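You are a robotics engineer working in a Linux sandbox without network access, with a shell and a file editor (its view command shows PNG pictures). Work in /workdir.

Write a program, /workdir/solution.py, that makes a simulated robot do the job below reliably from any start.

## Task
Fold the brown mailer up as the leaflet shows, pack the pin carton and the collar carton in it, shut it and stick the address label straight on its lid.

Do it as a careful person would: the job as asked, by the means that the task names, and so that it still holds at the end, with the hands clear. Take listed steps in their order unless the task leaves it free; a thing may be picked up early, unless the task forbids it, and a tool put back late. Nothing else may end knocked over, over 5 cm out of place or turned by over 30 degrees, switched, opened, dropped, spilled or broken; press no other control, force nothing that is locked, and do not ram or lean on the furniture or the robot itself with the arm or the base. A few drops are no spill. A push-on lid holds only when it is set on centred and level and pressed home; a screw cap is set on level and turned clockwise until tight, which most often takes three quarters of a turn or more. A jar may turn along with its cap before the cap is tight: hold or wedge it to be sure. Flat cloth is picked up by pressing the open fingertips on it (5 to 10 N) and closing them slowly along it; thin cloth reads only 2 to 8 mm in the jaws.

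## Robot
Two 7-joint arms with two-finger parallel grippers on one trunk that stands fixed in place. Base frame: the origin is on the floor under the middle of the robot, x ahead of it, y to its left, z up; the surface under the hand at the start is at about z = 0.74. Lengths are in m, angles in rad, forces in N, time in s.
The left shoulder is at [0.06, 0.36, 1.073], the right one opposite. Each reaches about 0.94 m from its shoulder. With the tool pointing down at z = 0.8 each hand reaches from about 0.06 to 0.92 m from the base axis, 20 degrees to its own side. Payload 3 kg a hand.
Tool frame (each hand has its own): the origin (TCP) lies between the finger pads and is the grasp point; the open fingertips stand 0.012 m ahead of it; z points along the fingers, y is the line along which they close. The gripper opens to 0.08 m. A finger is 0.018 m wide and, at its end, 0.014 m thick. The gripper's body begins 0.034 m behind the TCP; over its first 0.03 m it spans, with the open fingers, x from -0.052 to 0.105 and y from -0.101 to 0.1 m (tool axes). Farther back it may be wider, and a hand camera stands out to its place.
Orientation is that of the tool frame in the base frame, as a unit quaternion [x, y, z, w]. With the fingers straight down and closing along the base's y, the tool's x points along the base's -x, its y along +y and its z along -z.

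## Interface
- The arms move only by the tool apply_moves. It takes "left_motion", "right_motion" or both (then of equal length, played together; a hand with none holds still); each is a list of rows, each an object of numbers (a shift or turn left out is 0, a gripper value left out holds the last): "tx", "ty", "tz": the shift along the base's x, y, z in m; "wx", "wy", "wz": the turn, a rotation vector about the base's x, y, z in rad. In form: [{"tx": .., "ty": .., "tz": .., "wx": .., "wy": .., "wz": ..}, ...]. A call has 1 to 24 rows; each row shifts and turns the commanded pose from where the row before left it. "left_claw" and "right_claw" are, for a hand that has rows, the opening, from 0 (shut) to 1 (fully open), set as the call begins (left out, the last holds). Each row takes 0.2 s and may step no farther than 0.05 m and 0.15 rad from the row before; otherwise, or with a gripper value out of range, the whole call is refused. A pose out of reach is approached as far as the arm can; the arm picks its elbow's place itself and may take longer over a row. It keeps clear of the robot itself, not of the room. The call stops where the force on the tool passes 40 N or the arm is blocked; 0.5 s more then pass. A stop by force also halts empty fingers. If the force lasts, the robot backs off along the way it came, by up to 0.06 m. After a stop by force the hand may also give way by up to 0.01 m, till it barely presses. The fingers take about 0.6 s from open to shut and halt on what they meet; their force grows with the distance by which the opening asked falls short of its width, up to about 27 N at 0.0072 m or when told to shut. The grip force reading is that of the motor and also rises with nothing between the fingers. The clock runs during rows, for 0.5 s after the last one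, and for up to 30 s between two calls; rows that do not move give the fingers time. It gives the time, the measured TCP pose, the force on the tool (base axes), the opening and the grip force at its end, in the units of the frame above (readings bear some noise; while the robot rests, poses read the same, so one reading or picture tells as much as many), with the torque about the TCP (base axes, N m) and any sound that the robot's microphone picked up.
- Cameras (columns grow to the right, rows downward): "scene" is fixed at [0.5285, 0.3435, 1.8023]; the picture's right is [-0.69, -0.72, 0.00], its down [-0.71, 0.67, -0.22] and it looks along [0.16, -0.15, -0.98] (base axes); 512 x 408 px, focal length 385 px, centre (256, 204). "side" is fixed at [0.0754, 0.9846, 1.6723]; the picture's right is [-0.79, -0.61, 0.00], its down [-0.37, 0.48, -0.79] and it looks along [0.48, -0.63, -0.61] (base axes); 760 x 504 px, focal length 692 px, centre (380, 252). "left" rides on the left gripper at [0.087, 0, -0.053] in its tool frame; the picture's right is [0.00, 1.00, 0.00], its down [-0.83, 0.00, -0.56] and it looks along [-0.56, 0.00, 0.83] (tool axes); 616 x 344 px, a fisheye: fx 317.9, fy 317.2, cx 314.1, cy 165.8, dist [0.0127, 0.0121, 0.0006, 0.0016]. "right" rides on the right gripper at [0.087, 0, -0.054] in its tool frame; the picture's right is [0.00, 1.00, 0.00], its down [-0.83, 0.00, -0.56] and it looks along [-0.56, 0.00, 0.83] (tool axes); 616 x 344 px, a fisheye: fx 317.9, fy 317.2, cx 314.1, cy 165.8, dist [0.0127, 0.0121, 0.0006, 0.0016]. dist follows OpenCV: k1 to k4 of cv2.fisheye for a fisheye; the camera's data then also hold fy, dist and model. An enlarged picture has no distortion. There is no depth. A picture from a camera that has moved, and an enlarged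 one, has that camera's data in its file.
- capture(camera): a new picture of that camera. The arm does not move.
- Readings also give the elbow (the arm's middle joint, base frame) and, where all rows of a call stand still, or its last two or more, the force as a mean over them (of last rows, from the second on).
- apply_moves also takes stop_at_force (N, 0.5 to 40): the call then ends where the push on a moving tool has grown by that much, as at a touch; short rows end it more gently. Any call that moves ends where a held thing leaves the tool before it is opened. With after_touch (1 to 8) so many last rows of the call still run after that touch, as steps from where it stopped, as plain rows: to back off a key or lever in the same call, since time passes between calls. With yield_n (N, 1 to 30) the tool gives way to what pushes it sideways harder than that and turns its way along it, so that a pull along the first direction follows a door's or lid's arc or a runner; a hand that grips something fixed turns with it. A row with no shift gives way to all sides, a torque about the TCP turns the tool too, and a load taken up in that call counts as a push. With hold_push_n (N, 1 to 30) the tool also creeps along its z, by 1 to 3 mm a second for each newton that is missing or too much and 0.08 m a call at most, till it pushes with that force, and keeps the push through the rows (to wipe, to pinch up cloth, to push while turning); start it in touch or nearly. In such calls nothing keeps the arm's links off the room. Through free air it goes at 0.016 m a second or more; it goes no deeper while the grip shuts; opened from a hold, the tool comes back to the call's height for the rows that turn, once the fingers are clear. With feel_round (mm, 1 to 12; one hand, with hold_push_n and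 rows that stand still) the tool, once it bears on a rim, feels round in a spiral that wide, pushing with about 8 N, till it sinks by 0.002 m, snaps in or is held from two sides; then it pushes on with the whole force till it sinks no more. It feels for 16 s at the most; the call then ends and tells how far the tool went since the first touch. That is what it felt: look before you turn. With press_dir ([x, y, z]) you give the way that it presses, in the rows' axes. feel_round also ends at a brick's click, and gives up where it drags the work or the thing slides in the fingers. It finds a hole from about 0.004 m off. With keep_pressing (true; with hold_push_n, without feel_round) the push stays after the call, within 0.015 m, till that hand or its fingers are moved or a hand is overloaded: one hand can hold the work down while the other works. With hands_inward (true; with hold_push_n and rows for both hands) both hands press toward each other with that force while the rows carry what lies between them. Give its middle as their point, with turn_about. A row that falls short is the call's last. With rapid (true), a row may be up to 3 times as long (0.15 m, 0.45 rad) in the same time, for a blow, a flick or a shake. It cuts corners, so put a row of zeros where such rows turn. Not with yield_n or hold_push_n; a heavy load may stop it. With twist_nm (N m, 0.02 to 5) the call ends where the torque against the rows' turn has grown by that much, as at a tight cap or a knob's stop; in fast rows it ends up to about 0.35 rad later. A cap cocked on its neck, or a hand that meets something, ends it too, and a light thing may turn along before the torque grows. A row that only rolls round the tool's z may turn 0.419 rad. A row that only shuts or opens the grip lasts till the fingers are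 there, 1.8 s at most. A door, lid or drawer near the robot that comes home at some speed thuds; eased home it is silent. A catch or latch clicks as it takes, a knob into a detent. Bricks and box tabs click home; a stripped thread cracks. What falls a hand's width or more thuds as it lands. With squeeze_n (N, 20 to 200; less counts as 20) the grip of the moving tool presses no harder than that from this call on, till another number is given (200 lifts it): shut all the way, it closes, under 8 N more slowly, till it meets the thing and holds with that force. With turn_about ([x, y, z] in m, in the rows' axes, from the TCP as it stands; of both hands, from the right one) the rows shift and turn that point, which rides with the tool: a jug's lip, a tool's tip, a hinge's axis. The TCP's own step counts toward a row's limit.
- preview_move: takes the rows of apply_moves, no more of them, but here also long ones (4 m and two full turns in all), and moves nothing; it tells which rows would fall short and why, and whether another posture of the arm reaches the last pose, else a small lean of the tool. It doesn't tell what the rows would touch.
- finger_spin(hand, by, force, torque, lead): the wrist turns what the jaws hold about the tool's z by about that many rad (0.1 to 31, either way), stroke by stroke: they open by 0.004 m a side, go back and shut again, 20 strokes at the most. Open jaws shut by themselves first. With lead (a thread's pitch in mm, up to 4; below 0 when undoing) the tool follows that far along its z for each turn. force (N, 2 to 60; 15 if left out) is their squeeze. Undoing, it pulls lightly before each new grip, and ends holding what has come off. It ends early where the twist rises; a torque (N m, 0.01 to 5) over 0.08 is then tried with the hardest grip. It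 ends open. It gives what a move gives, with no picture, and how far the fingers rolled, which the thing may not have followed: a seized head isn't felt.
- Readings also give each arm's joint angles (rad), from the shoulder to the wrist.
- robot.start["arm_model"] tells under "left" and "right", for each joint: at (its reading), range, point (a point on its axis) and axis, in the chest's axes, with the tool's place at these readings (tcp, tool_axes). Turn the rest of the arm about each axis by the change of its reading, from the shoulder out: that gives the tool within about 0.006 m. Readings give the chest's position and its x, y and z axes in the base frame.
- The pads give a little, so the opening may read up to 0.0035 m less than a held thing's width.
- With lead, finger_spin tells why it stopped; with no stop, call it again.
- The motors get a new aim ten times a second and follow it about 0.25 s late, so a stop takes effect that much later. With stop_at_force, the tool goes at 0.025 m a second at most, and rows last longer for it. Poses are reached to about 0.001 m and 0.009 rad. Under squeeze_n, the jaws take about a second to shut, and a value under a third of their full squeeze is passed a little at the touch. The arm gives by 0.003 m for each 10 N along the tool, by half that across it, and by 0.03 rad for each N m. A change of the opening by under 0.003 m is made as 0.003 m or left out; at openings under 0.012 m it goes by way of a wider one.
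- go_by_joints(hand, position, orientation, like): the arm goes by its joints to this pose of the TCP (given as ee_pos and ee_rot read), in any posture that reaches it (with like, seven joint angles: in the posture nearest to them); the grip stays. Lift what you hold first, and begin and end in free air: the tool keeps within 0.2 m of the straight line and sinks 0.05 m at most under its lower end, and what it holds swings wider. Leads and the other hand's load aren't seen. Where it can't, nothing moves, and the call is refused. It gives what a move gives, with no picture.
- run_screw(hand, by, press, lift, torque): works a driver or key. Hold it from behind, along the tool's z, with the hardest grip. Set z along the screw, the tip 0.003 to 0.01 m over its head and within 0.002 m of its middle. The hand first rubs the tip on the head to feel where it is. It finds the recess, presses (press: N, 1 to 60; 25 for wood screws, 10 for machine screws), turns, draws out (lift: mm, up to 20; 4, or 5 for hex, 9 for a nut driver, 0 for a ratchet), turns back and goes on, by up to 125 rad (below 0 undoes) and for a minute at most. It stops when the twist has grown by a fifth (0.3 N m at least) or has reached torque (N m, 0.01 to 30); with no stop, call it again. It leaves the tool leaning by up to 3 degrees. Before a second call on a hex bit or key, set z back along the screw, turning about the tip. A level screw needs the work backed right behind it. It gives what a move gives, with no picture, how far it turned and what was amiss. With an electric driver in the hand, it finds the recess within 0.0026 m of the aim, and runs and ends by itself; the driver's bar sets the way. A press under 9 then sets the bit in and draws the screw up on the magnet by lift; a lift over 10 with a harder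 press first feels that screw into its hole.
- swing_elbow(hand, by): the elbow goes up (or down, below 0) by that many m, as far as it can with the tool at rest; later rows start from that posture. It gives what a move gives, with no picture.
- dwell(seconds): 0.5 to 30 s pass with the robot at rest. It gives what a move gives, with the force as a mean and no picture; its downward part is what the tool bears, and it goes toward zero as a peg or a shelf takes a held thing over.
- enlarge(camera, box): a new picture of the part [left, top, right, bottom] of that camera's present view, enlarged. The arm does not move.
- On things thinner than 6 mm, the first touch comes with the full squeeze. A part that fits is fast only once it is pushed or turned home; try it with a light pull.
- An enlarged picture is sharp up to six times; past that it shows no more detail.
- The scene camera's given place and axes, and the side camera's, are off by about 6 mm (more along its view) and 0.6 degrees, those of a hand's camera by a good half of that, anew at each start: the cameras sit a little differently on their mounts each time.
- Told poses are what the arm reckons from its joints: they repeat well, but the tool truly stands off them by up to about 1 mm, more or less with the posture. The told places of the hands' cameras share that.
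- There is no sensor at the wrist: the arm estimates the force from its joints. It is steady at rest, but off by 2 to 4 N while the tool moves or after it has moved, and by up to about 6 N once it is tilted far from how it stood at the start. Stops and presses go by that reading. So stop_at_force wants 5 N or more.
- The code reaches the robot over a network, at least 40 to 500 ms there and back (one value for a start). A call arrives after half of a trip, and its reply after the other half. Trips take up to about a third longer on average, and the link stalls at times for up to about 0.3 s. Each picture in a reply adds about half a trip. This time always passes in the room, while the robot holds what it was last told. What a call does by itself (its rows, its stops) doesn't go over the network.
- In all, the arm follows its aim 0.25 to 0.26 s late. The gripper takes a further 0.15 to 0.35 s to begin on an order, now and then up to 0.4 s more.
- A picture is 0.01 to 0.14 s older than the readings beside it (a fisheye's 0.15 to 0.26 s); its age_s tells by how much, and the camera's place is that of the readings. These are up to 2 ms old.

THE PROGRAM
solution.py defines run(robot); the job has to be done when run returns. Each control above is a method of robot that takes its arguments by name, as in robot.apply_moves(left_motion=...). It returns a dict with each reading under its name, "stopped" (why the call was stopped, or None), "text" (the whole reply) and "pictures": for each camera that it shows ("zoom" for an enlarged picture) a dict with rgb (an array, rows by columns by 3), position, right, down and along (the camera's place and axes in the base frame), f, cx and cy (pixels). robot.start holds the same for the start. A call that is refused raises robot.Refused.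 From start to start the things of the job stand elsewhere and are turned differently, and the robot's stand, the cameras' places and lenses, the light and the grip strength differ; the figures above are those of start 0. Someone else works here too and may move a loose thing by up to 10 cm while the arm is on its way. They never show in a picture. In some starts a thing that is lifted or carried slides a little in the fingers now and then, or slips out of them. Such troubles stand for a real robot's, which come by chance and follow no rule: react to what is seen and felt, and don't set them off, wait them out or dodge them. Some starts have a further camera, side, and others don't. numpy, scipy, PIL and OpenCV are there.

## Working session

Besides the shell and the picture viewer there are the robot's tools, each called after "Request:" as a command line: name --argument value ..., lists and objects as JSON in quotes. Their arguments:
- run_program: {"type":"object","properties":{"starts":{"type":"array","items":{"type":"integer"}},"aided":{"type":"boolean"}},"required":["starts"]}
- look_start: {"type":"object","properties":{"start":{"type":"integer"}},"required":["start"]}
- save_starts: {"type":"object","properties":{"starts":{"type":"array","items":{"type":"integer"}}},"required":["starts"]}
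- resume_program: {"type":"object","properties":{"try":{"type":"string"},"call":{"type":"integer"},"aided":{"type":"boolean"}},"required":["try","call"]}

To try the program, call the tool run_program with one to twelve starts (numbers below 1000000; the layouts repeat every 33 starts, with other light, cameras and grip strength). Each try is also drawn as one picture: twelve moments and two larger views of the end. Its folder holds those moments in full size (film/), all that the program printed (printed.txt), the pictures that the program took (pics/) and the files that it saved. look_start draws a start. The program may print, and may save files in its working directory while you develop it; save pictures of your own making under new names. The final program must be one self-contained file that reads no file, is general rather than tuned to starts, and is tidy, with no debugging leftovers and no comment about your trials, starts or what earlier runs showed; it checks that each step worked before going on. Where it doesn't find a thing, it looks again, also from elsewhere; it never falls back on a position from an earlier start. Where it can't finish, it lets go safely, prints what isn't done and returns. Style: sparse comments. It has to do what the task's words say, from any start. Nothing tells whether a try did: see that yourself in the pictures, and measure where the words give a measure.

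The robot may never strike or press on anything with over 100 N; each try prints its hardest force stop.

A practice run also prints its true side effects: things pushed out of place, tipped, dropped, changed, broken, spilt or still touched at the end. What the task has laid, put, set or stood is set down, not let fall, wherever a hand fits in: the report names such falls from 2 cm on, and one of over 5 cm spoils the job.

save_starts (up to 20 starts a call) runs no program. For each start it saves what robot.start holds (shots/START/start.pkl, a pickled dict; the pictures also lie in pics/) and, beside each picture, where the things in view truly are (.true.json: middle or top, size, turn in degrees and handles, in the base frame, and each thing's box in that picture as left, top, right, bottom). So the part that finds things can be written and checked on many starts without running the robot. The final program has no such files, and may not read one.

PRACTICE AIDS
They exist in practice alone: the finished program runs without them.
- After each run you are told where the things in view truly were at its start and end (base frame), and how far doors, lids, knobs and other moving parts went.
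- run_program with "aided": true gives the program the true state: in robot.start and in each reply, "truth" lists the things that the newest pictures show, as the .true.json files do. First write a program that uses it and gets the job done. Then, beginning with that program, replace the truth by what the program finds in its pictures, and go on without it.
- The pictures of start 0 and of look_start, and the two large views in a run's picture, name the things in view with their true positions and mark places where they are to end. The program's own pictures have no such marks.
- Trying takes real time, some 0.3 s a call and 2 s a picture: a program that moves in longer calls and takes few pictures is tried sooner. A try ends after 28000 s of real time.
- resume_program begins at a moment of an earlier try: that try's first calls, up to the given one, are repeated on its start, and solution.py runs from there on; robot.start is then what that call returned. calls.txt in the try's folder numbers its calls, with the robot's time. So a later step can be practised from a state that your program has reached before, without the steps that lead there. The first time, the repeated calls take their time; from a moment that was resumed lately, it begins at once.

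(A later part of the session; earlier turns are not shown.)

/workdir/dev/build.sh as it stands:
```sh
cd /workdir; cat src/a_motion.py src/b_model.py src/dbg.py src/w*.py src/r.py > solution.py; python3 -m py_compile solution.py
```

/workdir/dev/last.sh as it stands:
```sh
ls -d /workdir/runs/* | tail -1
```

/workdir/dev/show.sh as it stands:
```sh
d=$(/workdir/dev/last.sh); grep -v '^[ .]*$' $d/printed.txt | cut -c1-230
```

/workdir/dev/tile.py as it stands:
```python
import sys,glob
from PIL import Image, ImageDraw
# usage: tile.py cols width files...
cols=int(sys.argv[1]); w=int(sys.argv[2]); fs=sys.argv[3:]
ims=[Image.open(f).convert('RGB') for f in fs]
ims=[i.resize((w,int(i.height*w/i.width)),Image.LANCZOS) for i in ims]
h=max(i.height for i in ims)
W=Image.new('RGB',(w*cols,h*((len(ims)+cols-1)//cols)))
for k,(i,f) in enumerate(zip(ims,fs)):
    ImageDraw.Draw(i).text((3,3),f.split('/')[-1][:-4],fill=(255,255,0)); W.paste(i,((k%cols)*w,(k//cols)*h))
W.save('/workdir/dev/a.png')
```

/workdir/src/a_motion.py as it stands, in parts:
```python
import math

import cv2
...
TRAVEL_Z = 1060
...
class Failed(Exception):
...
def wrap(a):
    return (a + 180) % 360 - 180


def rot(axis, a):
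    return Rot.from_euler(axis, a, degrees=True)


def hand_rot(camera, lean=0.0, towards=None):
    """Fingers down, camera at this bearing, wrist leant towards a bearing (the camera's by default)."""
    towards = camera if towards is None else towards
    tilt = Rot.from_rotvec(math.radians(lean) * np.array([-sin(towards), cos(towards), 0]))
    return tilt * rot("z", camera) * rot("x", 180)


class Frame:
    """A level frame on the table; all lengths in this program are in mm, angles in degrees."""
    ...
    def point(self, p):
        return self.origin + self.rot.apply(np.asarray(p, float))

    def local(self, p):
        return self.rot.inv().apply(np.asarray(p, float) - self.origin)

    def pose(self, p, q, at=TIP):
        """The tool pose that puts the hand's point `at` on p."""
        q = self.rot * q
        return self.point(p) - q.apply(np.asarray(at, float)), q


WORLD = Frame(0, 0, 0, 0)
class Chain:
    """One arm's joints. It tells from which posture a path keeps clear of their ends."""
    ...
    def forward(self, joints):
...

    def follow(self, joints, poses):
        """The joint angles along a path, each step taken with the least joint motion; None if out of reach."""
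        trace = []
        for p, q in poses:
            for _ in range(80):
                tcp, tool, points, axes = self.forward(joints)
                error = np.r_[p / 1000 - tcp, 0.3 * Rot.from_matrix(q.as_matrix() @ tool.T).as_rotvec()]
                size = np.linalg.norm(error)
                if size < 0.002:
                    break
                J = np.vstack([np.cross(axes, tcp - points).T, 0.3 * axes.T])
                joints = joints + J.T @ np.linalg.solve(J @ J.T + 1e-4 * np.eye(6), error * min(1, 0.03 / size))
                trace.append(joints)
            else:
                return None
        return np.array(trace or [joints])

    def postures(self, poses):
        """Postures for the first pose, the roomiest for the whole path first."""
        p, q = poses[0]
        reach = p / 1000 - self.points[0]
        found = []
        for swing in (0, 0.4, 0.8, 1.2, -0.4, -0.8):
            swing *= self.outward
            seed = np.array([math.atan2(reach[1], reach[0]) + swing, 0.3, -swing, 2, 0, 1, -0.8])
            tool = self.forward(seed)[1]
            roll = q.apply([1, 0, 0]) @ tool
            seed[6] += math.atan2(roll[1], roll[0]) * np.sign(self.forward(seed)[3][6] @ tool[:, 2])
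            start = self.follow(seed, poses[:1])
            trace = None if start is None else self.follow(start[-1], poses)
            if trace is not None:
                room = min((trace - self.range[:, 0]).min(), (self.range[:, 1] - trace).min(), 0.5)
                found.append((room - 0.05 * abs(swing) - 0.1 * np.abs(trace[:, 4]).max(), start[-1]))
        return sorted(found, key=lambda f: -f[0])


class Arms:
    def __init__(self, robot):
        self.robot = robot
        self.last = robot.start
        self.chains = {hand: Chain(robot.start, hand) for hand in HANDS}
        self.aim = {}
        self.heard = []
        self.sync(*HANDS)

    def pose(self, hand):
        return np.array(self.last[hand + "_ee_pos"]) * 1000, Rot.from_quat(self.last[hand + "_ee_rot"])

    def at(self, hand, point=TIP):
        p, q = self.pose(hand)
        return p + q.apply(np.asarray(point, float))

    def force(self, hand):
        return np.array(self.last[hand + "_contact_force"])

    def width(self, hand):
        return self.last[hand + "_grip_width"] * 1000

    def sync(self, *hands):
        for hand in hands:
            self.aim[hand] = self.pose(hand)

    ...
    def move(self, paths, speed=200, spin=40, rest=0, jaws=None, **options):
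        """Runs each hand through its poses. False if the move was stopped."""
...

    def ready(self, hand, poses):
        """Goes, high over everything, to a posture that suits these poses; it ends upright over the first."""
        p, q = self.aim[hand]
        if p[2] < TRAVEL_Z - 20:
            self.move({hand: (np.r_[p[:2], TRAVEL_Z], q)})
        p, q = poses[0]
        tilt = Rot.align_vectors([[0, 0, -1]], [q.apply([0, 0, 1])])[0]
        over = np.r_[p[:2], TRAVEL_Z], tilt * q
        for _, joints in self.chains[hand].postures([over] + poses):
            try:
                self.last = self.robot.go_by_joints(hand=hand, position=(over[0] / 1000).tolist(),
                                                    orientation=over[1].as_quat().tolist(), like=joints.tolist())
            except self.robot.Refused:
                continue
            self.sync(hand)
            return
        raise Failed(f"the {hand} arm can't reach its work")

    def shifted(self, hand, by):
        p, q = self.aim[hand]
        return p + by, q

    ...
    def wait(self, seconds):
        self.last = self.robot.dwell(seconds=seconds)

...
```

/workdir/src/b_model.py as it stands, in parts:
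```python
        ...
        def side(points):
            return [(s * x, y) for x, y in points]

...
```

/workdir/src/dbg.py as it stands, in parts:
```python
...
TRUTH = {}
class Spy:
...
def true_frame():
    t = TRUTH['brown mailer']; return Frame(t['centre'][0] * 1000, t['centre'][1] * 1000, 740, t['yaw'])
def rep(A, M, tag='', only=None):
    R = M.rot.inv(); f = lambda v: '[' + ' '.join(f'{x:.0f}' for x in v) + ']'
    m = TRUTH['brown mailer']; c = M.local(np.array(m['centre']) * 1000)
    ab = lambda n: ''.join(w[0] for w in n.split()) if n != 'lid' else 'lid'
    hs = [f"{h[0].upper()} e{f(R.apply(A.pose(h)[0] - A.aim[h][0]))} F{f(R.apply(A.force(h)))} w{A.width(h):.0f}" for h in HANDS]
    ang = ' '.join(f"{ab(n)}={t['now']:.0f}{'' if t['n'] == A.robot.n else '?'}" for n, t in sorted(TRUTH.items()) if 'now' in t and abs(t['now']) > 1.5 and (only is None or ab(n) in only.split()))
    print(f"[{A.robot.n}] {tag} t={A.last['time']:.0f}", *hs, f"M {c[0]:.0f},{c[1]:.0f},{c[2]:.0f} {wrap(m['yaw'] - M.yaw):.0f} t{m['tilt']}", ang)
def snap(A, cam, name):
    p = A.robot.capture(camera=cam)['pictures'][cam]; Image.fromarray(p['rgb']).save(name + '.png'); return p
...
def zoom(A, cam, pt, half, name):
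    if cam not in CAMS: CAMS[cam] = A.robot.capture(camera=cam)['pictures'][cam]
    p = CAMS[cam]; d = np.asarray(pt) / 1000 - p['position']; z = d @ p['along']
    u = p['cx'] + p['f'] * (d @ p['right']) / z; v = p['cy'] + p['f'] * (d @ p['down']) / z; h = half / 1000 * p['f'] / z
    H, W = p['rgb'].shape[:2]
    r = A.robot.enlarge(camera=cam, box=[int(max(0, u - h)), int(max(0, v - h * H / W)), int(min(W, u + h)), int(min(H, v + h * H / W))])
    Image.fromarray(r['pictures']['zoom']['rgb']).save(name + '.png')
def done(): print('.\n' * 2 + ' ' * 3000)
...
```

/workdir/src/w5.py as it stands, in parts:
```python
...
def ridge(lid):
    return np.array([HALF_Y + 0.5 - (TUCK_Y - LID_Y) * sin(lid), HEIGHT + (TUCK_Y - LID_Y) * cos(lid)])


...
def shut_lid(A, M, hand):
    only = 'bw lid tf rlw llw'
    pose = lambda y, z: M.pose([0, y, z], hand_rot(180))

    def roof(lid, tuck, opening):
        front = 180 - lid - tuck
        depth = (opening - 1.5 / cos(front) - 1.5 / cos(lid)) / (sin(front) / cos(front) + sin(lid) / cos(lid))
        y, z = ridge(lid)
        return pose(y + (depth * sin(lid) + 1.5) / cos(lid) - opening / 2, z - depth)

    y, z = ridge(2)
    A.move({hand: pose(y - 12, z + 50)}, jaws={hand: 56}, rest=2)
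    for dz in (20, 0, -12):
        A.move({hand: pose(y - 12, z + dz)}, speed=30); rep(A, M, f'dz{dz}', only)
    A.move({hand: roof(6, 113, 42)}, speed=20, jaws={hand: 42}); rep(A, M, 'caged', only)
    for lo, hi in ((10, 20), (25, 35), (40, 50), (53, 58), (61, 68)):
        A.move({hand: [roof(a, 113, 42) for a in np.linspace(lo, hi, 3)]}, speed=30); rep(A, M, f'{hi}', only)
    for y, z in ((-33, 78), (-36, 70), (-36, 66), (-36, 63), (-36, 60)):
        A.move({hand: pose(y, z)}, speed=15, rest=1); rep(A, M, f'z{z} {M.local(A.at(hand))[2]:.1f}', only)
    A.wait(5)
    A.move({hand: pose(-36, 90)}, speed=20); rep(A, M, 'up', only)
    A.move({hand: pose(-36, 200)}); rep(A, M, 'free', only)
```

```bash
cd /workdir; python3 - <<'E'
s=open('src/w5.py').read()
a=s.index("    y, z = ridge(2)\n"); b=s.index("    A.wait(5)\n    A.move({hand: pose(-36, 90)}")
s=s[:a]+'''    y, z = ridge(0)
    A.move({hand: pose(y - 6, z + 50)}, jaws={hand: 42}, rest=2)
    for dz in (20, 0, -7):
        A.move({hand: pose(y - 6, z + dz)}, speed=30); rep(A, M, f'dz{dz}', only)
    for lo, hi, w in ((3, 15, 38), (20, 30, 38), (34, 42, 44), (45, 50, 52), (53, 57, 60), (60, 66, 60)):
        if not A.move({hand: [roof(a, 114, w) for a in np.linspace(lo, hi, 3)]}, speed=30, jaws={hand: w}): return
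        rep(A, M, f'{hi}', only)
    for y, z, w in ((-30, 76, 60), (-36, 72, 44), (-42, 68, 32), (-42, 65, 32), (-42, 62, 32), (-42, 58, 32)):
        A.move({hand: pose(y, z)}, speed=15, rest=1, jaws={hand: w}); rep(A, M, f'z{z} {M.local(A.at(hand))[2]:.1f}', only)
'''+s[b:].replace("-36,","-42,")
open('src/w5.py','w').write(s)
E
grep -n '' runs/034_start8/calls.txt | sed -n '316,320p' | cut -c1-60
cat > src/r.py <<'E'


def run(robot):
    A = Arms(Spy(robot)); A.wait(0.5)
    M = true_frame()
    shut_lid(A, M, "left")
    A.ready("left", [M.pose([-250, -50, 300], hand_rot(180))]); A.wait(10); rep(A, M, 'end')
    zoom(A, 'side', M.point([0, 0, 60]), 150, 'zz')
    done()
E
bash dev/build.sh
```

```text
316:316 796.1 s apply_moves
317:317 797.4 s apply_moves
318:318 798.9 s apply_moves
319:319 800.8 s apply_moves
320:320 802.5 s apply_moves
```

Request:
resume_program --try "034_start8" --call 317 --aided true

```text
start 8: the program ran to its end; ended at 854 s after 25 calls; force stops 0; side effects: none; picture: runs/035_start8/film.png
truly, at the start (base frame, m): brown mailer middle [0.588, 0.051, 0.741], turned -1.0 degrees; pin carton middle [0.532, 0.484, 0.75], turned -138.0 degrees; brown mailer inside top [0.588, 0.055, 0.743], turned -1.0 degrees; collar carton middle [0.434, 0.456, 0.749], turned 104.0 degrees; address label middle [0.576, -0.245, 0.815], turned -90.0 degrees; brown mailer left front ear middle [0.479, -0.029, 0.741], turned to -0.0 degrees (shut 90.0, open 0.0); brown mailer tuck flap middle [0.592, 0.293, 0.741], turned to -0.0 degrees (shut 90.0, open 0.0); brown mailer front wall middle [0.587, -0.031, 0.741], turned to 0.0 degrees (shut 90.0, open 0.0); brown mailer left outer wall middle [0.468, 0.053, 0.741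], turned to -0.0 degrees (shut 90.0, open 0.0); brown mailer left wall top middle [0.433, 0.054, 0.741], turned to -0.0 degrees (shut 90.0, open 0.0); brown mailer left lid wing middle [0.49, 0.217, 0.741], turned to 0.0 degrees (shut 90.0, open 0.0); brown mailer lid middle [0.59, 0.216, 0.741], turned to -0.0 degrees (shut 90.0, open 0.0); brown mailer left inner wall middle [0.399, 0.054, 0.741], turned to -0.0 degrees (shut 90.0, open 0.0); brown mailer right front ear middle [0.694, -0.032, 0.741], turned to -0.0 degrees (shut 90.0, open 0.0); brown mailer left back ear middle [0.482, 0.134, 0.741], turned to 0.0 degrees (shut 90.0, open 0.0); label feeder middle [0.621, -0.245, 0.777], turned -90.0 degrees
truly, at the end (base frame, m): brown mailer middle [0.571, 0.172, 0.741], turned -90.0 degrees; pin carton middle [0.575, 0.195, 0.753], turned 0.0 degrees; brown mailer inside top [0.575, 0.172, 0.743], turned -90.0 degrees; collar carton middle [0.574, 0.145, 0.752], turned -179.0 degrees; address label middle [0.576, -0.245, 0.815], turned -90.0 degrees; brown mailer left wall top middle [0.571, 0.257, 0.804], turned to 92.9 degrees (shut 90.0, open 0.0); brown mailer right wall top middle [0.572, 0.087, 0.804], turned to 91.6 degrees (shut 90.0, open 0.0); brown mailer right front ear middle [0.543, 0.086, 0.772], turned to 89.4 degrees (shut 90.0, open 0.0); brown mailer left outer wall middle [0.571, 0.26, 0.773], turned to 89.6 degrees (shut 90.0, open 0.0); brown mailer right outer wall middle [0.572, 0.083, 0.773], turned to 89.6 degrees (shut 90.0, open 0.0); brown mailer left lid wing middle [0.573, 0.247, 0.779], turned to 93.1 degrees (shut 90.0, open 0.0); brown mailer right lid wing middle [0.573, 0.096, 0.779], turned to 93.4 degrees (shut 90.0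, open 0.0); brown mailer left inner wall middle [0.571, 0.253, 0.774], turned to 86.5 degrees (shut 90.0, open 0.0); brown mailer right inner wall middle [0.572, 0.09, 0.774], turned to 87.7 degrees (shut 90.0, open 0.0); label feeder middle [0.621, -0.245, 0.777], turned -90.0 degrees; brown mailer lid middle [0.572, 0.172, 0.802], turned to 91.5 degrees (shut 90.0, open 0.0)
truly, parts that move: brown mailer left front ear turns from 90 (shut) to 0 (open) degrees: -0 at the start, -0 to 89.8 on the way, 89.4 at the end; brown mailer tuck flap turns from 90 (shut) to 0 (open) degrees: -0 at the start, -0 to 116 on the way, 88.1 at the end; brown mailer front wall turns from 90 (shut) to 0 (open) degrees: 0 at the start, 0 to 89.7 on the way, 89.2 at the end; brown mailer left outer wall turns from 90 (shut) to 0 (open) degrees: -0 at the start, -0 to 90.3 on the way, 89.6 at the end; brown mailer left wall top turns from 90 (shut) to 0 (open) degrees: -0 at the start, -0 to 94.3 on the way, 92.9 at the end; brown mailer left lid wing turns from 90 (shut) to 0 (open) degrees: 0 at the start, -0.8 to 159.1 on the way, 93.1 at the end; brown mailer lid turns from 90 (shut) to 0 (open) degrees: -0 at the start, -3.4 to 91.5 on the way, 91.5 at the end; brown mailer left inner wall turns from 90 (shut) to 0 (open) degrees: -0 at the start, -0 to 86.8 on the way, 86.5 at the end
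```

```bash
cd /workdir; bash dev/show.sh; cp $(bash dev/last.sh)/zz.png dev/a.png
```

```text
[3] dz20 t=802 L e[0 0 0] F[0 -1 1] w42 R e[-0 -0 0] F[2 -1 -1] w36 M 0,0,1 0 t0 bw=89 llw=93 rlw=93 tf=65
[4] dz0 t=804 L e[0 -0 2] F[3 -1 3] w42 R e[0 -0 0] F[2 -1 -1] w36 M 0,0,1 0 t0 bw=89 llw=93 rlw=93 tf=91
[5] dz-7 t=805 L e[0 -1 2] F[3 -1 4] w42 R e[0 -0 0] F[2 -1 -1] w36 M 0,0,1 0 t0 bw=89 llw=93 rlw=93 tf=103
[6] 15 t=808 L e[0 1 1] F[0 0 5] w39 R e[0 -0 0] F[2 -0 -1] w36 M 0,0,1 0 t0 bw=91 llw=93 lid=12 rlw=93 tf=113
[7] 30 t=810 L e[0 1 2] F[1 2 4] w38 R e[-0 -0 0] F[2 -1 -1] w36 M 0,0,1 0 t0 bw=91 llw=93 lid=26 rlw=93 tf=114
[8] 42 t=812 L e[0 0 2] F[0 0 6] w45 R e[-0 -0 0] F[2 -1 -1] w36 M 0,0,1 0 t0 bw=91 llw=93 lid=38 rlw=93 tf=114
[9] 50 t=814 L e[1 1 4] F[0 1 6] w52 R e[-0 -0 0] F[1 -1 -1] w36 M 0,0,1 0 t0 bw=91 llw=93 lid=43 rlw=93 tf=115
[10] 57 t=816 L e[-0 2 4] F[0 0 8] w61 R e[0 -0 0] F[2 -1 -1] w36 M 0,0,1 0 t0 bw=91 llw=93 lid=46 rlw=93 tf=116
[11] 66 t=817 L e[0 1 4] F[0 -0 9] w60 R e[0 -0 0] F[2 -1 -1] w36 M 0,0,1 0 t0 bw=91 llw=93 lid=56 rlw=93 tf=114
[12] z76 76.2 t=820 L e[0 0 0] F[-1 2 1] w60 R e[-0 -0 0] F[2 -1 -1] w36 M 0,0,1 0 t0 bw=91 llw=93 lid=77 rlw=93 tf=101
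[13] z72 72.8 t=822 L e[-0 0 1] F[-0 0 -1] w43 R e[-0 -0 0] F[2 -1 -1] w36 M -0,-1,1 0 t0 bw=91 llw=93 lid=83 rlw=93 tf=96
[14] z68 68.7 t=824 L e[0 -1 1] F[-1 0 -0] w32 R e[0 -0 0] F[1 -1 -1] w36 M -0,-1,1 0 t0 bw=91 llw=93 lid=87 rlw=93 tf=93
[15] z65 66.4 t=825 L e[0 0 1] F[0 1 2] w32 R e[-0 -0 0] F[1 -1 -1] w36 M -0,-1,1 0 t0 bw=91 llw=93 lid=89 rlw=93 tf=91
[16] z62 63.2 t=826 L e[0 -0 1] F[-0 0 2] w32 R e[-0 -0 0] F[2 -1 -1] w36 M -0,-1,1 0 t0 bw=91 llw=93 lid=91 rlw=93 tf=88
[17] z58 62.4 t=828 L e[0 0 4] F[-2 -3 10] w31 R e[-0 -0 0] F[2 -1 -1] w36 M -0,-1,1 0 t0 bw=91 llw=93 lid=92 rlw=93 tf=88
[19] up t=836 L e[-0 -0 0] F[-0 1 -1] w32 R e[-0 -0 0] F[1 -1 -1] w36 M -0,-1,1 0 t0 bw=91 llw=93 lid=92 rlw=93 tf=88
[20] free t=838 L e[-0 -0 0] F[0 1 0] w32 R e[-0 0 0] F[1 0 -1] w36 M -0,-1,1 0 t0 bw=91 llw=93 lid=92 rlw=93 tf=88
[23] end t=852 L e[0 0 0] F[2 1 -0] w32 R e[-0 -0 0] F[0 0 -1] w36 M -0,-1,1 0 t0 bw=91? fw=89? lbe=90 lfe=89 liw=86 llw=93 low=90 lwt=93 lid=92? riw=88 rlw=93 row=90 rwt=92 tf=88?
```

View /workdir/dev/a.png

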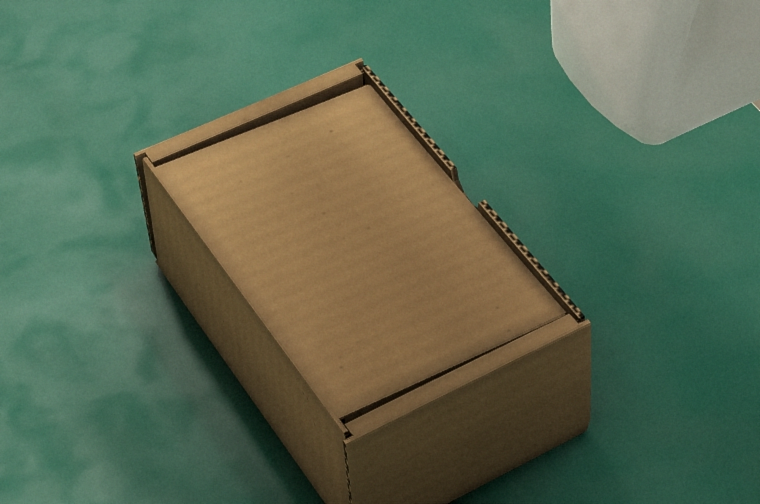

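```bash
cd /workdir; python3 dev/tile.py 2 640 runs/004_start2/z_feed.png runs/004_start2/z_leafB.png; ls runs/005_start18/*.png; python3 - <<'E'
import json,glob
for s in range(33):
    T={}
    for f in glob.glob(f'/workdir/shots/{s}/pics/*.true.json'):
        for t in json.load(open(f))['things']: T[t['name']]=t
    l=T.get('address label'); f=T.get('label feeder'); m=T['brown mailer']
    print(s,'M',m['centre'][:2],m['yaw'],'| L',l and (l['centre'][:2],l['yaw']),'| P',*[ (T[k]['centre'][:2],T[k]['yaw']) if k in T else None for k in ('pin carton','collar carton')], 'side' if glob.glob(f'/workdir/shots/{s}/pics/*side.png') else 'NOSIDE')
E
```

```text
runs/005_start18/film.png
runs/005_start18/h0.png
runs/005_start18/h1.png
runs/005_start18/h2.png
runs/005_start18/h3.png
runs/005_start18/h4.png
runs/005_start18/h5.png
runs/005_start18/h6.png
0 M [0.655, 0.072] -52.0 | L ([0.631, -0.193], -97.0) | P ([0.814, 0.398], -130.0) ([0.764, 0.516], 116.0) side
1 M [0.5, -0.035] 119.0 | L ([0.436, -0.372], -86.0) | P ([0.412, 0.279], -164.0) ([0.696, 0.303], -18.0) side
2 M [0.637, 0.24] -171.0 | L ([0.787, -0.199], -61.0) | P ([0.539, 0.488], 40.0) ([0.634, 0.409], 93.0) side
3 M [0.609, 0.137] -115.0 | L ([0.71, -0.268], -66.0) | P ([0.682, 0.469], -78.0) ([0.784, 0.421], 118.0) side
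4 M [0.617, -0.047] 149.0 | L ([0.648, -0.369], -87.0) | P ([0.542, 0.286], 29.0) ([0.516, 0.395], 51.0) side
5 M [0.599, 0.022] -107.0 | L ([0.621, -0.199], -124.0) | P ([0.521, 0.267], 110.0) ([0.749, 0.346], 139.0) side
6 M [0.513, 0.049] -108.0 | L ([0.675, -0.221], -88.0) | P ([0.611, 0.304], -82.0) ([0.604, 0.448], 35.0) side
7 M [0.582, 0.001] -99.0 | L ([0.671, -0.374], -100.0) | P ([0.525, 0.266], 53.0) ([0.665, 0.375], 124.0) side
8 M [0.588, 0.051] -1.0 | L ([0.576, -0.245], -90.0) | P ([0.532, 0.484], -138.0) ([0.434, 0.456], 104.0) side
9 M [0.63, 0.128] 94.0 | L ([0.568, -0.244], -79.0) | P ([0.581, 0.402], -166.0) ([0.743, 0.406], 87.0) side
10 M [0.641, 0.169] 151.0 | L ([0.606, -0.232], -91.0) | P ([0.637, 0.461], 51.0) ([0.741, 0.361], 44.0) side
11 M [0.62, 0.12] -124.0 | L ([0.78, -0.236], -63.0) | P ([0.6, 0.49], 36.0) ([0.768, 0.419], 150.0) side
12 M [0.508, 0.077] -73.0 | L ([0.609, -0.272], -98.0) | P ([0.564, 0.371], -6.0) ([0.746, 0.293], -119.0) side
13 M [0.531, -0.104] -22.0 | L ([0.481, -0.363], -50.0) | P ([0.482, 0.311], -90.0) ([0.575, 0.305], 40.0) side
14 M [0.603, 0.239] -73.0 | L ([0.634, -0.19], -95.0) | P ([0.76, 0.581], 121.0) ([0.644, 0.453], -80.0) side
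15 M [0.483, 0.077] -62.0 | L ([0.633, -0.239], -76.0) | P ([0.494, 0.377], 22.0) ([0.623, 0.404], 180.0) side
16 M [0.489, 0.067] -105.0 | L ([0.484, -0.216], -73.0) | P ([0.475, 0.474], -140.0) ([0.687, 0.289], -47.0) side
17 M [0.762, 0.017] 79.0 | L ([0.761, -0.335], -83.0) | P ([0.678, 0.36], 104.0) ([0.625, 0.223], 50.0) side
18 M [0.581, -0.004] -91.0 | L ([0.662, -0.328], -76.0) | P ([0.771, 0.396], -111.0) ([0.664, 0.344], -103.0) side
19 M [0.569, 0.086] 167.0 | L ([0.665, -0.298], -72.0) | P ([0.495, 0.419], -113.0) ([0.642, 0.264], 175.0) side
20 M [0.579, 0.04] -162.0 | L ([0.598, -0.353], -55.0) | P ([0.508, 0.348], -19.0) ([0.666, 0.304], 103.0) side
21 M [0.561, 0.055] -104.0 | L ([0.643, -0.321], -81.0) | P ([0.636, 0.404], -104.0) ([0.757, 0.262], 137.0) side
22 M [0.638, 0.187] -35.0 | L ([0.608, -0.156], -75.0) | P ([0.531, 0.405], -151.0) ([0.796, 0.471], -180.0) side
23 M [0.517, -0.037] -132.0 | L ([0.637, -0.361], -115.0) | P ([0.448, 0.312], -155.0) ([0.462, 0.183], 148.0) side
24 M [0.647, 0.074] 109.0 | L ([0.601, -0.253], -61.0) | P ([0.621, 0.402], 172.0) ([0.479, 0.26], -150.0) side
25 M [0.534, -0.007] -75.0 | L ([0.731, -0.239], -102.0) | P ([0.581, 0.3], 58.0) ([0.48, 0.336], -125.0) side
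26 M [0.586, -0.028] 42.0 | L ([0.763, -0.416], -82.0) | P ([0.771, 0.272], 159.0) ([0.596, 0.242], 73.0) side
27 M [0.539, -0.177] -34.0 | L ([0.637, -0.387], -101.0) | P ([0.46, 0.176], 136.0) ([0.665, 0.209], 32.0) side
28 M [0.579, -0.011] -34.0 | L ([0.515, -0.244], -102.0) | P ([0.591, 0.329], 95.0) ([0.555, 0.467], 70.0) side
29 M [0.549, 0.14] 141.0 | L ([0.704, -0.22], -104.0) | P ([0.556, 0.499], -60.0) ([0.578, 0.396], -171.0) side
30 M [0.639, 0.178] 124.0 | L ([0.644, -0.135], -74.0) | P ([0.568, 0.478], -89.0) ([0.938, 0.34], -26.0) side
31 M [0.671, 0.037] 142.0 | L ([0.624, -0.359], -81.0) | P ([0.644, 0.329], 32.0) ([0.752, 0.261], -151.0) side
32 M [0.525, 0.106] 147.0 | L ([0.695, -0.353], -60.0) | P ([0.667, 0.398], 56.0) ([0.465, 0.355], 161.0) side
```

View /workdir/dev/a.png

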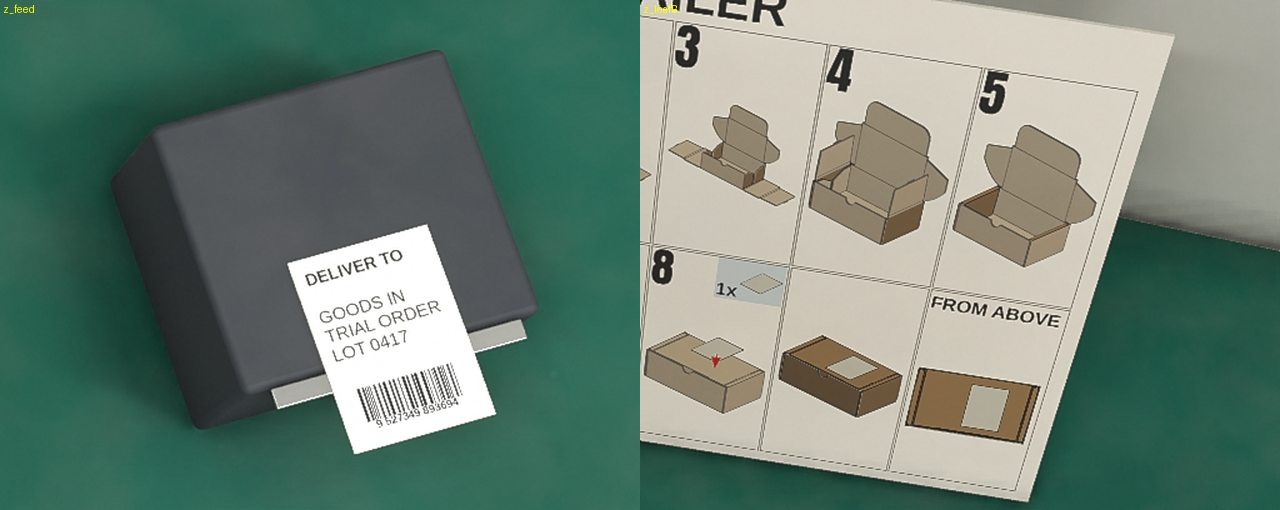

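```bash
cd /workdir; cat > /tmp/k.py <<'E'
exec(open('/workdir/src/a_motion.py').read())
import pickle,json,glob
st=pickle.load(open('/workdir/shots/8/start.pkl','rb'))
c=Chain(st,'right'); print(c.range.T, c.points.round(3))
def label_rot(pitch, skew, flip):
    # label frame: +y from the free end to the feeder
    return rot('x',-pitch)*rot('z',skew)*hand_rot(180*flip,90,-90)
def best(poses):
    p,q=poses[0]; out=[]
    reach=p/1000-c.points[0]
    rng=np.random.default_rng(0)
    for k in range(14):
        seed=c.range[:,0]+(c.range[:,1]-c.range[:,0])*rng.uniform(.2,.8,7); seed[3]=2.2
        t=c.follow(seed,poses[:1])
        if t is None: continue
        j=t[-1]; j=np.where((j<c.range[:,0])|(j>c.range[:,1]),(j+np.pi)%(2*np.pi)-np.pi,j)
        room=min((j-c.range[:,0]).min(),(c.range[:,1]-j).min())
        pts=c.forward(j)[2]
        if pts[3][2]>0.95: out.append((room,j,pts[3]))
    return max(out,key=lambda o:o[0]) if out else None
for name,(x,y,yaw) in {'1':(436,-372,-86),'13':(481,-363,-50),'16':(484,-216,-73),'28':(515,-244,-102),'8':(576,-245,-90),'5':(621,-199,-124),'2':(787,-199,-61),'26':(763,-416,-82),'box':(572,154,-90),'box2':(600,0,-90)}.items():
    L=Frame(x,y,815,yaw)
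    for skew in (0,35):
        r=best([L.pose([0,-25,0],label_rot(30,skew,0))])
        print(name,skew,r and (round(r[0],2),r[1].round(2),r[2].round(2)))
E
python3 /tmp/k.py
```

```text
[[-2.86234 -1.72788 -2.86234  0.10472 -2.86234 -0.57596 -3.64774]
 [ 2.86234  1.72788  2.86234  3.03687  2.86234  3.12414  2.07694]] [[ 0.06  -0.36   1.073]
 [ 0.06  -0.36   1.073]
 [ 0.078 -0.349  1.388]
 [ 0.145 -0.302  1.383]
 [ 0.453 -0.086  1.269]
 [ 0.453 -0.086  1.269]
 [ 0.525 -0.035  1.162]]
1 0 (np.float64(-0.08), array([-0.75,  0.1 ,  0.6 ,  3.01,  2.94,  0.99,  1.52]), array([ 0.16, -0.39,  1.38]))
1 35 (np.float64(0.23), array([ 1.3 , -1.19, -2.52,  2.75, -1.61, -0.34, -1.88]), array([ 0.02, -0.68,  1.13]))
13 0 (np.float64(0.33), array([-1.47,  0.49,  1.05,  2.71,  1.93,  0.6 ,  1.58]), array([ 0.15, -0.54,  1.33]))
13 35 (np.float64(0.39), array([ 1.22, -1.34, -2.04,  2.54, -0.39,  0.68, -3.03]), array([ 0.02, -0.68,  1.11]))
16 0 (np.float64(-0.21), array([-1.41, -0.58,  2.03,  2.8 , -3.07,  0.86,  2.16]), array([ 0.1 , -0.15,  1.32]))
16 35 (np.float64(0.2), array([-0.78,  0.4 ,  0.74,  2.7 ,  2.07,  0.85,  1.88]), array([ 0.23, -0.44,  1.34]))
28 0 (np.float64(0.37), array([ 1.11,  0.32, -0.62,  2.66, -2.38,  0.77,  1.55]), array([ 0.17, -0.24,  1.35]))
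28 35 (np.float64(0.07), array([-0.69,  0.38,  0.74,  2.74,  2.79,  0.95,  1.67]), array([ 0.23, -0.43,  1.34]))
8 0 (np.float64(0.09), array([-0.16,  0.34,  0.41,  2.56, -2.77,  0.84,  1.32]), array([ 0.24, -0.35,  1.34]))
8 35 (np.float64(0.36), array([-0.85,  0.57,  0.83,  2.5 ,  2.42,  0.7 ,  1.71]), array([ 0.25, -0.48,  1.31]))
5 0 (np.float64(0.82), array([ 1.24,  0.66, -0.75,  2.22, -1.54,  0.55,  1.13]), array([ 0.19, -0.15,  1.29]))
5 35 (np.float64(0.08), array([ 0.76,  0.47, -0.35,  2.37, -2.78,  0.79,  1.93]), array([ 0.23, -0.23,  1.32]))
2 0 (np.float64(0.3), array([-0.19,  0.8 ,  0.41,  1.72,  2.56,  0.33,  1.67]), array([ 0.34, -0.38,  1.24]))
2 35 (np.float64(0.31), array([ 2.26, -1.42, -2.01,  1.77,  0.12,  0.32, -3.02]), array([ 0.32, -0.56,  1.09]))
26 0 (np.float64(0.17), array([-0.13,  0.64,  0.02,  1.93,  2.7 ,  0.5 ,  1.83]), array([ 0.31, -0.39,  1.28]))
26 35 (np.float64(0.3), array([ 1.84, -1.43, -1.99,  1.98,  0.05,  0.15, -2.98]), array([ 0.22, -0.65,  1.08]))
box 0 (np.float64(0.98), array([ 0.91,  0.75,  0.04,  1.78, -1.77,  0.81,  0.86]), array([ 0.23, -0.14,  1.25]))
box 35 (np.float64(-0.02), array([ 0.19,  0.84,  0.65,  1.91, -2.88,  0.69,  1.25]), array([ 0.33, -0.26,  1.23]))
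box2 0 (np.float64(0.75), array([ 0.76,  0.56, -0.04,  2.11, -2.12,  0.72,  1.12]), array([ 0.23, -0.2 ,  1.3 ]))
box2 35 (np.float64(-0.18), array([0.23, 0.57, 0.34, 2.18, 3.04, 0.71, 1.74]), array([ 0.28, -0.28,  1.3 ]))
```

```bash
cd /workdir; python3 - <<'E'
s=open('src/a_motion.py').read()
a=s.index("    def postures(self, poses):"); b=s.index("class Arms:")
s=s[:a]+'''    def postures(self, poses, wrists=(0,)):
        """Postures for the first pose, the roomiest for the whole path first."""
        p, q = poses[0]
        reach = p / 1000 - self.points[0]
        found = []
        for swing, wrist in itertools.product((0, 0.4, 0.8, 1.2, -0.4, -0.8), wrists):
            swing *= self.outward
            seed = np.array([math.atan2(reach[1], reach[0]) + swing, 0.3, -swing, 2, wrist, 1, -0.8])
            tool = self.forward(seed)[1]
            tilt = Rot.align_vectors([tool[:, 2]], [q.apply([0, 0, 1])])[0]
            roll = (tilt * q).apply([1, 0, 0]) @ tool
            seed[6] += math.atan2(roll[1], roll[0]) * np.sign(self.forward(seed)[3][6] @ tool[:, 2])
            start = self.follow(seed, poses[:1])
            trace = None if start is None else self.follow(start[-1], poses)
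            if trace is not None:
                trace = trace - 2 * np.pi * np.round((trace[0] - self.range.mean(1)) / (2 * np.pi))
                room = min((trace - self.range[:, 0]).min(), (self.range[:, 1] - trace).min(), 0.5)
                found.append((room - 0.05 * abs(swing) - 0.1 * np.abs(trace[:, 4]).max(), trace[0]))
        return sorted(found, key=lambda f: -f[0])


'''+s[b:]
s=s.replace("import math\n","import itertools\nimport math\n")
a=s.index("    def ready(self, hand, poses):"); b=s.index("    def shifted(")
s=s[:a]+'''    def ready(self, hand, poses, upright=True):
        """Goes, high over everything, to a posture that suits these poses; it ends over the first."""
        p, q = self.aim[hand]
        if p[2] < TRAVEL_Z - 20:
            self.move({hand: (np.r_[p[:2], TRAVEL_Z], q)})
        p, q = poses[0]
        if upright:
            poses = [(np.r_[p[:2], TRAVEL_Z], Rot.align_vectors([[0, 0, -1]], [q.apply([0, 0, 1])])[0] * q)] + poses
        p, q = poses[0]
        for _, joints in self.chains[hand].postures(poses, (0,) if upright else (0, -2, 2)):
            try:
                self.last = self.robot.go_by_joints(hand=hand, position=(p / 1000).tolist(),
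                                                    orientation=q.as_quat().tolist(), like=joints.tolist())
            except self.robot.Refused as e:
                print('refused', _, joints.round(2), e)
                continue
            self.sync(hand)
            return
        raise Failed(f"the {hand} arm can't reach its work")

'''+s[b:]
open('src/a_motion.py','w').write(s)
E
cat > src/w6.py <<'E'


def label_rot(pitch, skew=0, flip=0):
    """In the label's frame, whose y runs from the free end towards the feeder."""
    return rot("x", -pitch) * rot("z", skew) * hand_rot(180 * flip, 90, -90)


def lab(A, M, tag):
    t = TRUTH['address label']; f = TRUTH['label feeder']
    print(f"[{A.robot.n}] {tag} w={A.width('right'):.1f} F={A.force('right').round(0)} FL={A.force('left').round(0)} tip", M.local(A.at('right')).round(1), 'label', M.local(np.array(t['centre']) * 1000).round(0), wrap(t['yaw'] - M.yaw), t['tilt'], t.get('foot_top_z'), '' if t['n'] == A.robot.n else '?', 'feeder', f['centre'], f['yaw'])


def take_label(A, L, q):
    hand = "right"
    pose = lambda y, z: L.pose([0, y, z], q)
    A.ready(hand, [pose(-70, 130), pose(-55, 15), pose(-24, 0), pose(-40, 80)], upright=False); joints(A)
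    A.move({hand: [pose(-55, 15), pose(-50, 2)]}, speed=100, jaws={hand: 30})
    A.move({hand: pose(-24, 0)}, speed=40, rest=1); lab(A, L, 'at'); snap(A, 'left', 'l0'); snap(A, 'right', 'r0')
    A.move({hand: A.aim[hand]}, rest=7, jaws={hand: 0}, squeeze_n=20); lab(A, L, 'shut'); snap(A, 'left', 'l1'); snap(A, 'right', 'r1')
    for i, (y, z) in enumerate(((-22, 10), (-20, 22), (-22, 40), (-30, 70))):
        A.move({hand: pose(y, z)}, speed=25, rest=1); lab(A, L, f'{y},{z}'); snap(A, 'left', f'l{i + 2}')
    snap(A, 'right', 'r2'); joints(A)
E
cat > /tmp/k.py <<'E'
exec(open('/workdir/src/a_motion.py').read()); exec(open('/workdir/src/w6.py').read())
import pickle,json,glob,time
st=pickle.load(open('/workdir/shots/8/start.pkl','rb'))
c=Chain(st,'right')
for name,(x,y,yaw) in {'1':(436,-372,-86),'13':(481,-363,-50),'16':(484,-216,-73),'28':(515,-244,-102),'8':(576,-245,-90),'5':(621,-199,-124),'2':(787,-199,-61),'26':(763,-416,-82),'box':(572,154,-90),'box2':(600,0,-90)}.items():
    L=Frame(x,y,815,yaw)
    for flip in (0,1):
        q=label_rot(30,0,flip); pose = lambda y, z: L.pose([0, y, z], q); t=time.time()
        r=c.postures([pose(-70, 130), pose(-55, 15), pose(-24, 0), pose(-40, 80)],(0,-2,2))
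        print(name,flip,len(r),*[f'{a:.2f} {b.round(1)}' for a,b in r[:2]], f'{time.time()-t:.1f}s')
E
python3 /tmp/k.py
```

```text
1 0 18 -0.43 [ 0.1 -0.6 -0.4  3.2  2.9  0.4  1.5] -0.45 [ 0.3 -0.7 -0.8  3.2  3.   0.4  1.1] 0.1s
1 1 18 -0.43 [ 0.1 -0.6 -0.4  3.2  2.9  0.4 -1.7] -0.44 [ 0.3 -0.7 -0.8  3.2  3.   0.4 -2. ] 0.1s
13 0 18 0.01 [ 1.  -1.2 -1.6  2.6  2.3 -0.3  0.9] -0.10 [ 0.8 -1.  -1.6  3.1  0.2 -0.  -3.3] 0.1s
13 1 18 0.01 [ 1.  -1.2 -1.6  2.6  2.3 -0.3 -2.2] -0.08 [ 0.  -0.3 -0.5  2.9  1.7  0.8 -1.1] 0.1s
16 0 18 -0.54 [ 0.5 -0.3 -0.2  3.  -3.1  0.6  1.5] -0.54 [ 0.2 -0.3  0.2  3.  -3.1  0.5  1.6] 0.1s
16 1 18 -0.54 [ 0.5 -0.3 -0.2  3.  -3.1  0.6 -1.7] -0.54 [ 0.2 -0.3  0.2  3.  -3.1  0.5 -1.5] 0.1s
28 0 18 -0.07 [ 0.2 -0.2  0.3  2.9 -2.2  0.7  1.2] -0.07 [-0.3 -0.3  0.8  2.8 -2.2  0.6  1.3] 0.1s
28 1 18 0.03 [-0.8 -0.8  1.5  2.7 -2.5  0.2 -1.2] -0.07 [ 0.2 -0.2  0.3  2.9 -2.2  0.7 -2. ] 0.1s
8 0 18 -0.19 [ 0.2 -0.1  0.1  2.7 -2.7  0.6  1.3] -0.19 [ 0.3 -0.1  0.   2.7 -2.7  0.6  1.3] 0.1s
8 1 18 -0.19 [ 0.2 -0.1  0.1  2.7 -2.7  0.6 -1.8] -0.19 [ 0.3 -0.1  0.   2.7 -2.7  0.6 -1.8] 0.1s
5 0 18 0.34 [ 1.   0.2 -0.4  2.4 -1.5  0.9  0.9] 0.33 [ 0.7  0.2 -0.1  2.4 -1.6  0.9  0.9] 0.1s
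5 1 18 0.34 [ 1.   0.2 -0.4  2.4 -1.5  0.9 -2.2] 0.33 [ 0.7  0.2 -0.1  2.4 -1.6  0.9 -2.2] 0.1s
2 0 18 -0.00 [-0.4  0.6  0.7  1.9  2.5  0.2  1.7] -0.04 [-0.3  0.5  0.5  1.9  2.5  0.3  1.8] 0.1s
2 1 18 0.11 [ 0.3  0.4 -0.1  2.   2.4  0.4 -1. ] 0.07 [ 0.6  0.5 -0.5  2.   2.4  0.5 -0.8] 0.1s
26 0 18 -0.15 [-0.4  0.4  0.3  2.1  2.6  0.4  1.8] -0.16 [-0.4  0.4  0.3  2.1  2.6  0.4  1.8] 0.1s
26 1 18 -0.09 [ 0.4  0.4 -0.5  2.2  2.5  0.5 -1. ] -0.09 [-0.   0.3 -0.1  2.1  2.6  0.4 -1.1] 0.1s
box 0 18 0.39 [ 2.   1.  -1.2  2.1 -0.6  0.2  0.3] 0.36 [ 1.8  0.7 -0.9  2.  -1.2  0.4  0.7] 0.1s
box 1 18 0.39 [ 2.   1.  -1.2  2.1 -0.6  0.2 -2.9] 0.36 [ 1.8  0.7 -0.9  2.  -1.2  0.4 -2.5] 0.1s
box2 0 18 0.29 [ 1.2  0.3 -0.5  2.3 -1.9  0.6  1. ] 0.29 [ 1.   0.3 -0.3  2.3 -1.9  0.6  1. ] 0.1s
box2 1 18 0.29 [ 1.2  0.3 -0.5  2.3 -1.9  0.6 -2.2] 0.29 [ 1.   0.3 -0.3  2.3 -1.9  0.6 -2.2] 0.1s
```

```bash
cd /workdir; python3 - <<'E'
s=open('src/a_motion.py').read()
a=s.index("    def follow(self, joints, poses):"); b=s.index("class Arms:")
s=s[:a]+'''    def jacobian(self, joints):
        tcp, tool, points, axes = self.forward(joints)
        return tcp, tool, np.vstack([np.cross(axes, tcp - points).T, 0.3 * axes.T])

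    def follow(self, joints, poses):
        """The joint angles along a path, each step taken with the least joint motion; None if out of reach."""
        trace = []
        for p, q in poses:
            for _ in range(80):
                tcp, tool, J = self.jacobian(joints)
                error = np.r_[p / 1000 - tcp, 0.3 * cv2.Rodrigues(q.as_matrix() @ tool.T)[0].ravel()]
                size = np.linalg.norm(error)
                if size < 0.002:
                    break
                joints = joints + J.T @ np.linalg.solve(J @ J.T + 1e-4 * np.eye(6), error * min(1, 0.03 / size))
                trace.append(joints)
            else:
                return None
        return np.array(trace or [joints])

    def swings(self, pose, wrist):
        """The postures that the arm passes through as its elbow swings with the tool held at this pose."""
        p, q = pose
        reach = p / 1000 - self.points[0]
        seed = np.array([math.atan2(reach[1], reach[0]), 0.3, 0, 2, wrist, 1, -0.8])
        _, tool, _, axes = self.forward(seed)
        roll = (Rot.align_vectors([tool[:, 2]], [q.apply([0, 0, 1])])[0] * q).apply([1, 0, 0]) @ tool
        seed[6] += math.atan2(roll[1], roll[0]) * np.sign(axes[6] @ tool[:, 2])
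        first = self.follow(seed, [pose])
        if first is None:
            return
        yield first[-1]
        for sign in (1, -1):
            joints, way = first[-1], sign * np.linalg.svd(self.jacobian(first[-1])[2])[2][-1]
            for _ in range(8):
                free = np.linalg.svd(self.jacobian(joints)[2])[2][-1]
                way = free * np.sign(free @ way)
                trace = self.follow(joints + 0.35 * way, [pose])
                if trace is None:
                    break
                joints = trace[-1]
                yield joints

    def postures(self, poses, wrists=(0,)):
        """(merit, joints) for the first pose, the roomiest for the whole path first."""
        found = []
        for wrist in wrists:
            for joints in self.swings(poses[0], wrist):
                joints = joints - 2 * np.pi * np.round((joints - self.range.mean(1)) / (2 * np.pi))
                trace = self.follow(joints, poses)
                if trace is not None and min(self.forward(j)[2][3][2] for j in trace[::4]) > 1.05:
                    room = min((trace - self.range[:, 0]).min(), (self.range[:, 1] - trace).min(), 0.5)
                    if room > 0.03:
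                        twist = 0.05 * abs(joints[2]) + (0.1 * np.abs(trace[:, 4]).max() if len(wrists) == 1 else 0)
                        found.append((room - twist, joints))
        return sorted(found, key=lambda f: -f[0])


'''+s[b:]
s=s.replace("import itertools\n","")
open('src/a_motion.py','w').write(s)
E
python3 /tmp/k.py
```

```text
1 0 0 0.2s
1 1 0 0.2s
13 0 0 0.2s
13 1 42 0.11 [-0.5 -0.4  0.   2.9  1.6  0.9 -0.9] 0.11 [-0.5 -0.4  0.   2.9  1.6  0.9 -0.9] 0.2s
16 0 0 0.2s
16 1 0 0.2s
28 0 44 0.19 [-0.7 -0.7  1.2  2.8 -2.3  0.2  1.5] 0.18 [-0.6 -0.6  1.1  2.8 -2.2  0.2  1.5] 0.2s
28 1 49 0.26 [-0.8 -0.8  1.4  2.7 -2.5  0.1 -1.2] 0.25 [-0.8 -0.8  1.3  2.7 -2.5  0.1 -1.2] 0.2s
8 0 31 0.08 [ 0.3 -0.2  0.   2.7 -2.6  0.5  1.2] 0.08 [ 0.2 -0.2  0.   2.7 -2.6  0.5  1.2] 0.2s
8 1 31 0.08 [ 0.3 -0.2  0.   2.7 -2.6  0.5 -1.9] 0.08 [ 0.2 -0.2  0.   2.7 -2.6  0.5 -1.9] 0.2s
5 0 51 0.50 [ 0.6  0.1  0.1  2.4 -1.5  1.   0.8] 0.49 [ 0.5  0.1  0.1  2.4 -1.5  1.   0.8] 0.2s
5 1 51 0.50 [ 0.6  0.1  0.1  2.4 -1.5  1.  -2.3] 0.49 [ 0.5  0.1  0.1  2.4 -1.5  1.  -2.3] 0.2s
2 0 13 0.25 [-0.4  0.5  0.6  2.   2.4  0.2  1.9] 0.22 [-0.5  0.5  0.7  1.9  2.5  0.2  1.8] 0.2s
2 1 26 0.35 [ 0.3  0.4 -0.1  2.   2.3  0.4 -0.9] 0.35 [ 0.3  0.4 -0.2  2.   2.3  0.4 -0.9] 0.2s
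26 0 11 0.15 [-0.2  0.3  0.1  2.1  2.6  0.3  2. ] 0.13 [-0.3  0.3  0.2  2.1  2.6  0.3  1.9] 0.2s
26 1 22 0.18 [ 0.1  0.3 -0.2  2.2  2.5  0.4 -1. ] 0.18 [ 0.2  0.3 -0.3  2.2  2.5  0.4 -1. ] 0.2s
box 0 33 0.49 [ 0.9  0.4  0.1  2.  -1.6  0.9  0.7] 0.49 [ 0.9  0.4  0.1  2.  -1.6  0.9  0.7] 0.2s
box 1 33 0.49 [ 0.9  0.4  0.1  2.  -1.6  0.9 -2.5] 0.49 [ 0.9  0.4  0.1  2.  -1.6  0.9 -2.5] 0.2s
box2 0 51 0.50 [ 0.8  0.2  0.   2.3 -1.9  0.7  0.8] 0.50 [ 0.8  0.2 -0.   2.3 -1.9  0.7  0.9] 0.2s
box2 1 51 0.50 [ 0.8  0.2  0.   2.3 -1.9  0.7 -2.3] 0.50 [ 0.8  0.2 -0.   2.3 -1.9  0.7 -2.3] 0.2s
```

```bash
cd /workdir; tail -3 runs/035_start8/calls.txt | cut -c1-60; cat > src/r.py <<'E'


def run(robot):
    A = Arms(Spy(robot)); A.wait(0.5)
    M = true_frame()
    t = TRUTH['address label']; L = Frame(*np.array(t['centre']) * 1000, t['yaw'])
    look = WORLD.pose([580, -110, 900], hand_rot(90, 35))
    A.ready("left", [look]); A.move({"left": look}, jaws={"left": 80})
    take_label(A, L, label_rot(30, 0, 0))
    done()
E
bash dev/build.sh
```

```text
340 852.2 s dwell
341 852.7 s capture
342 853.3 s enlarge
```

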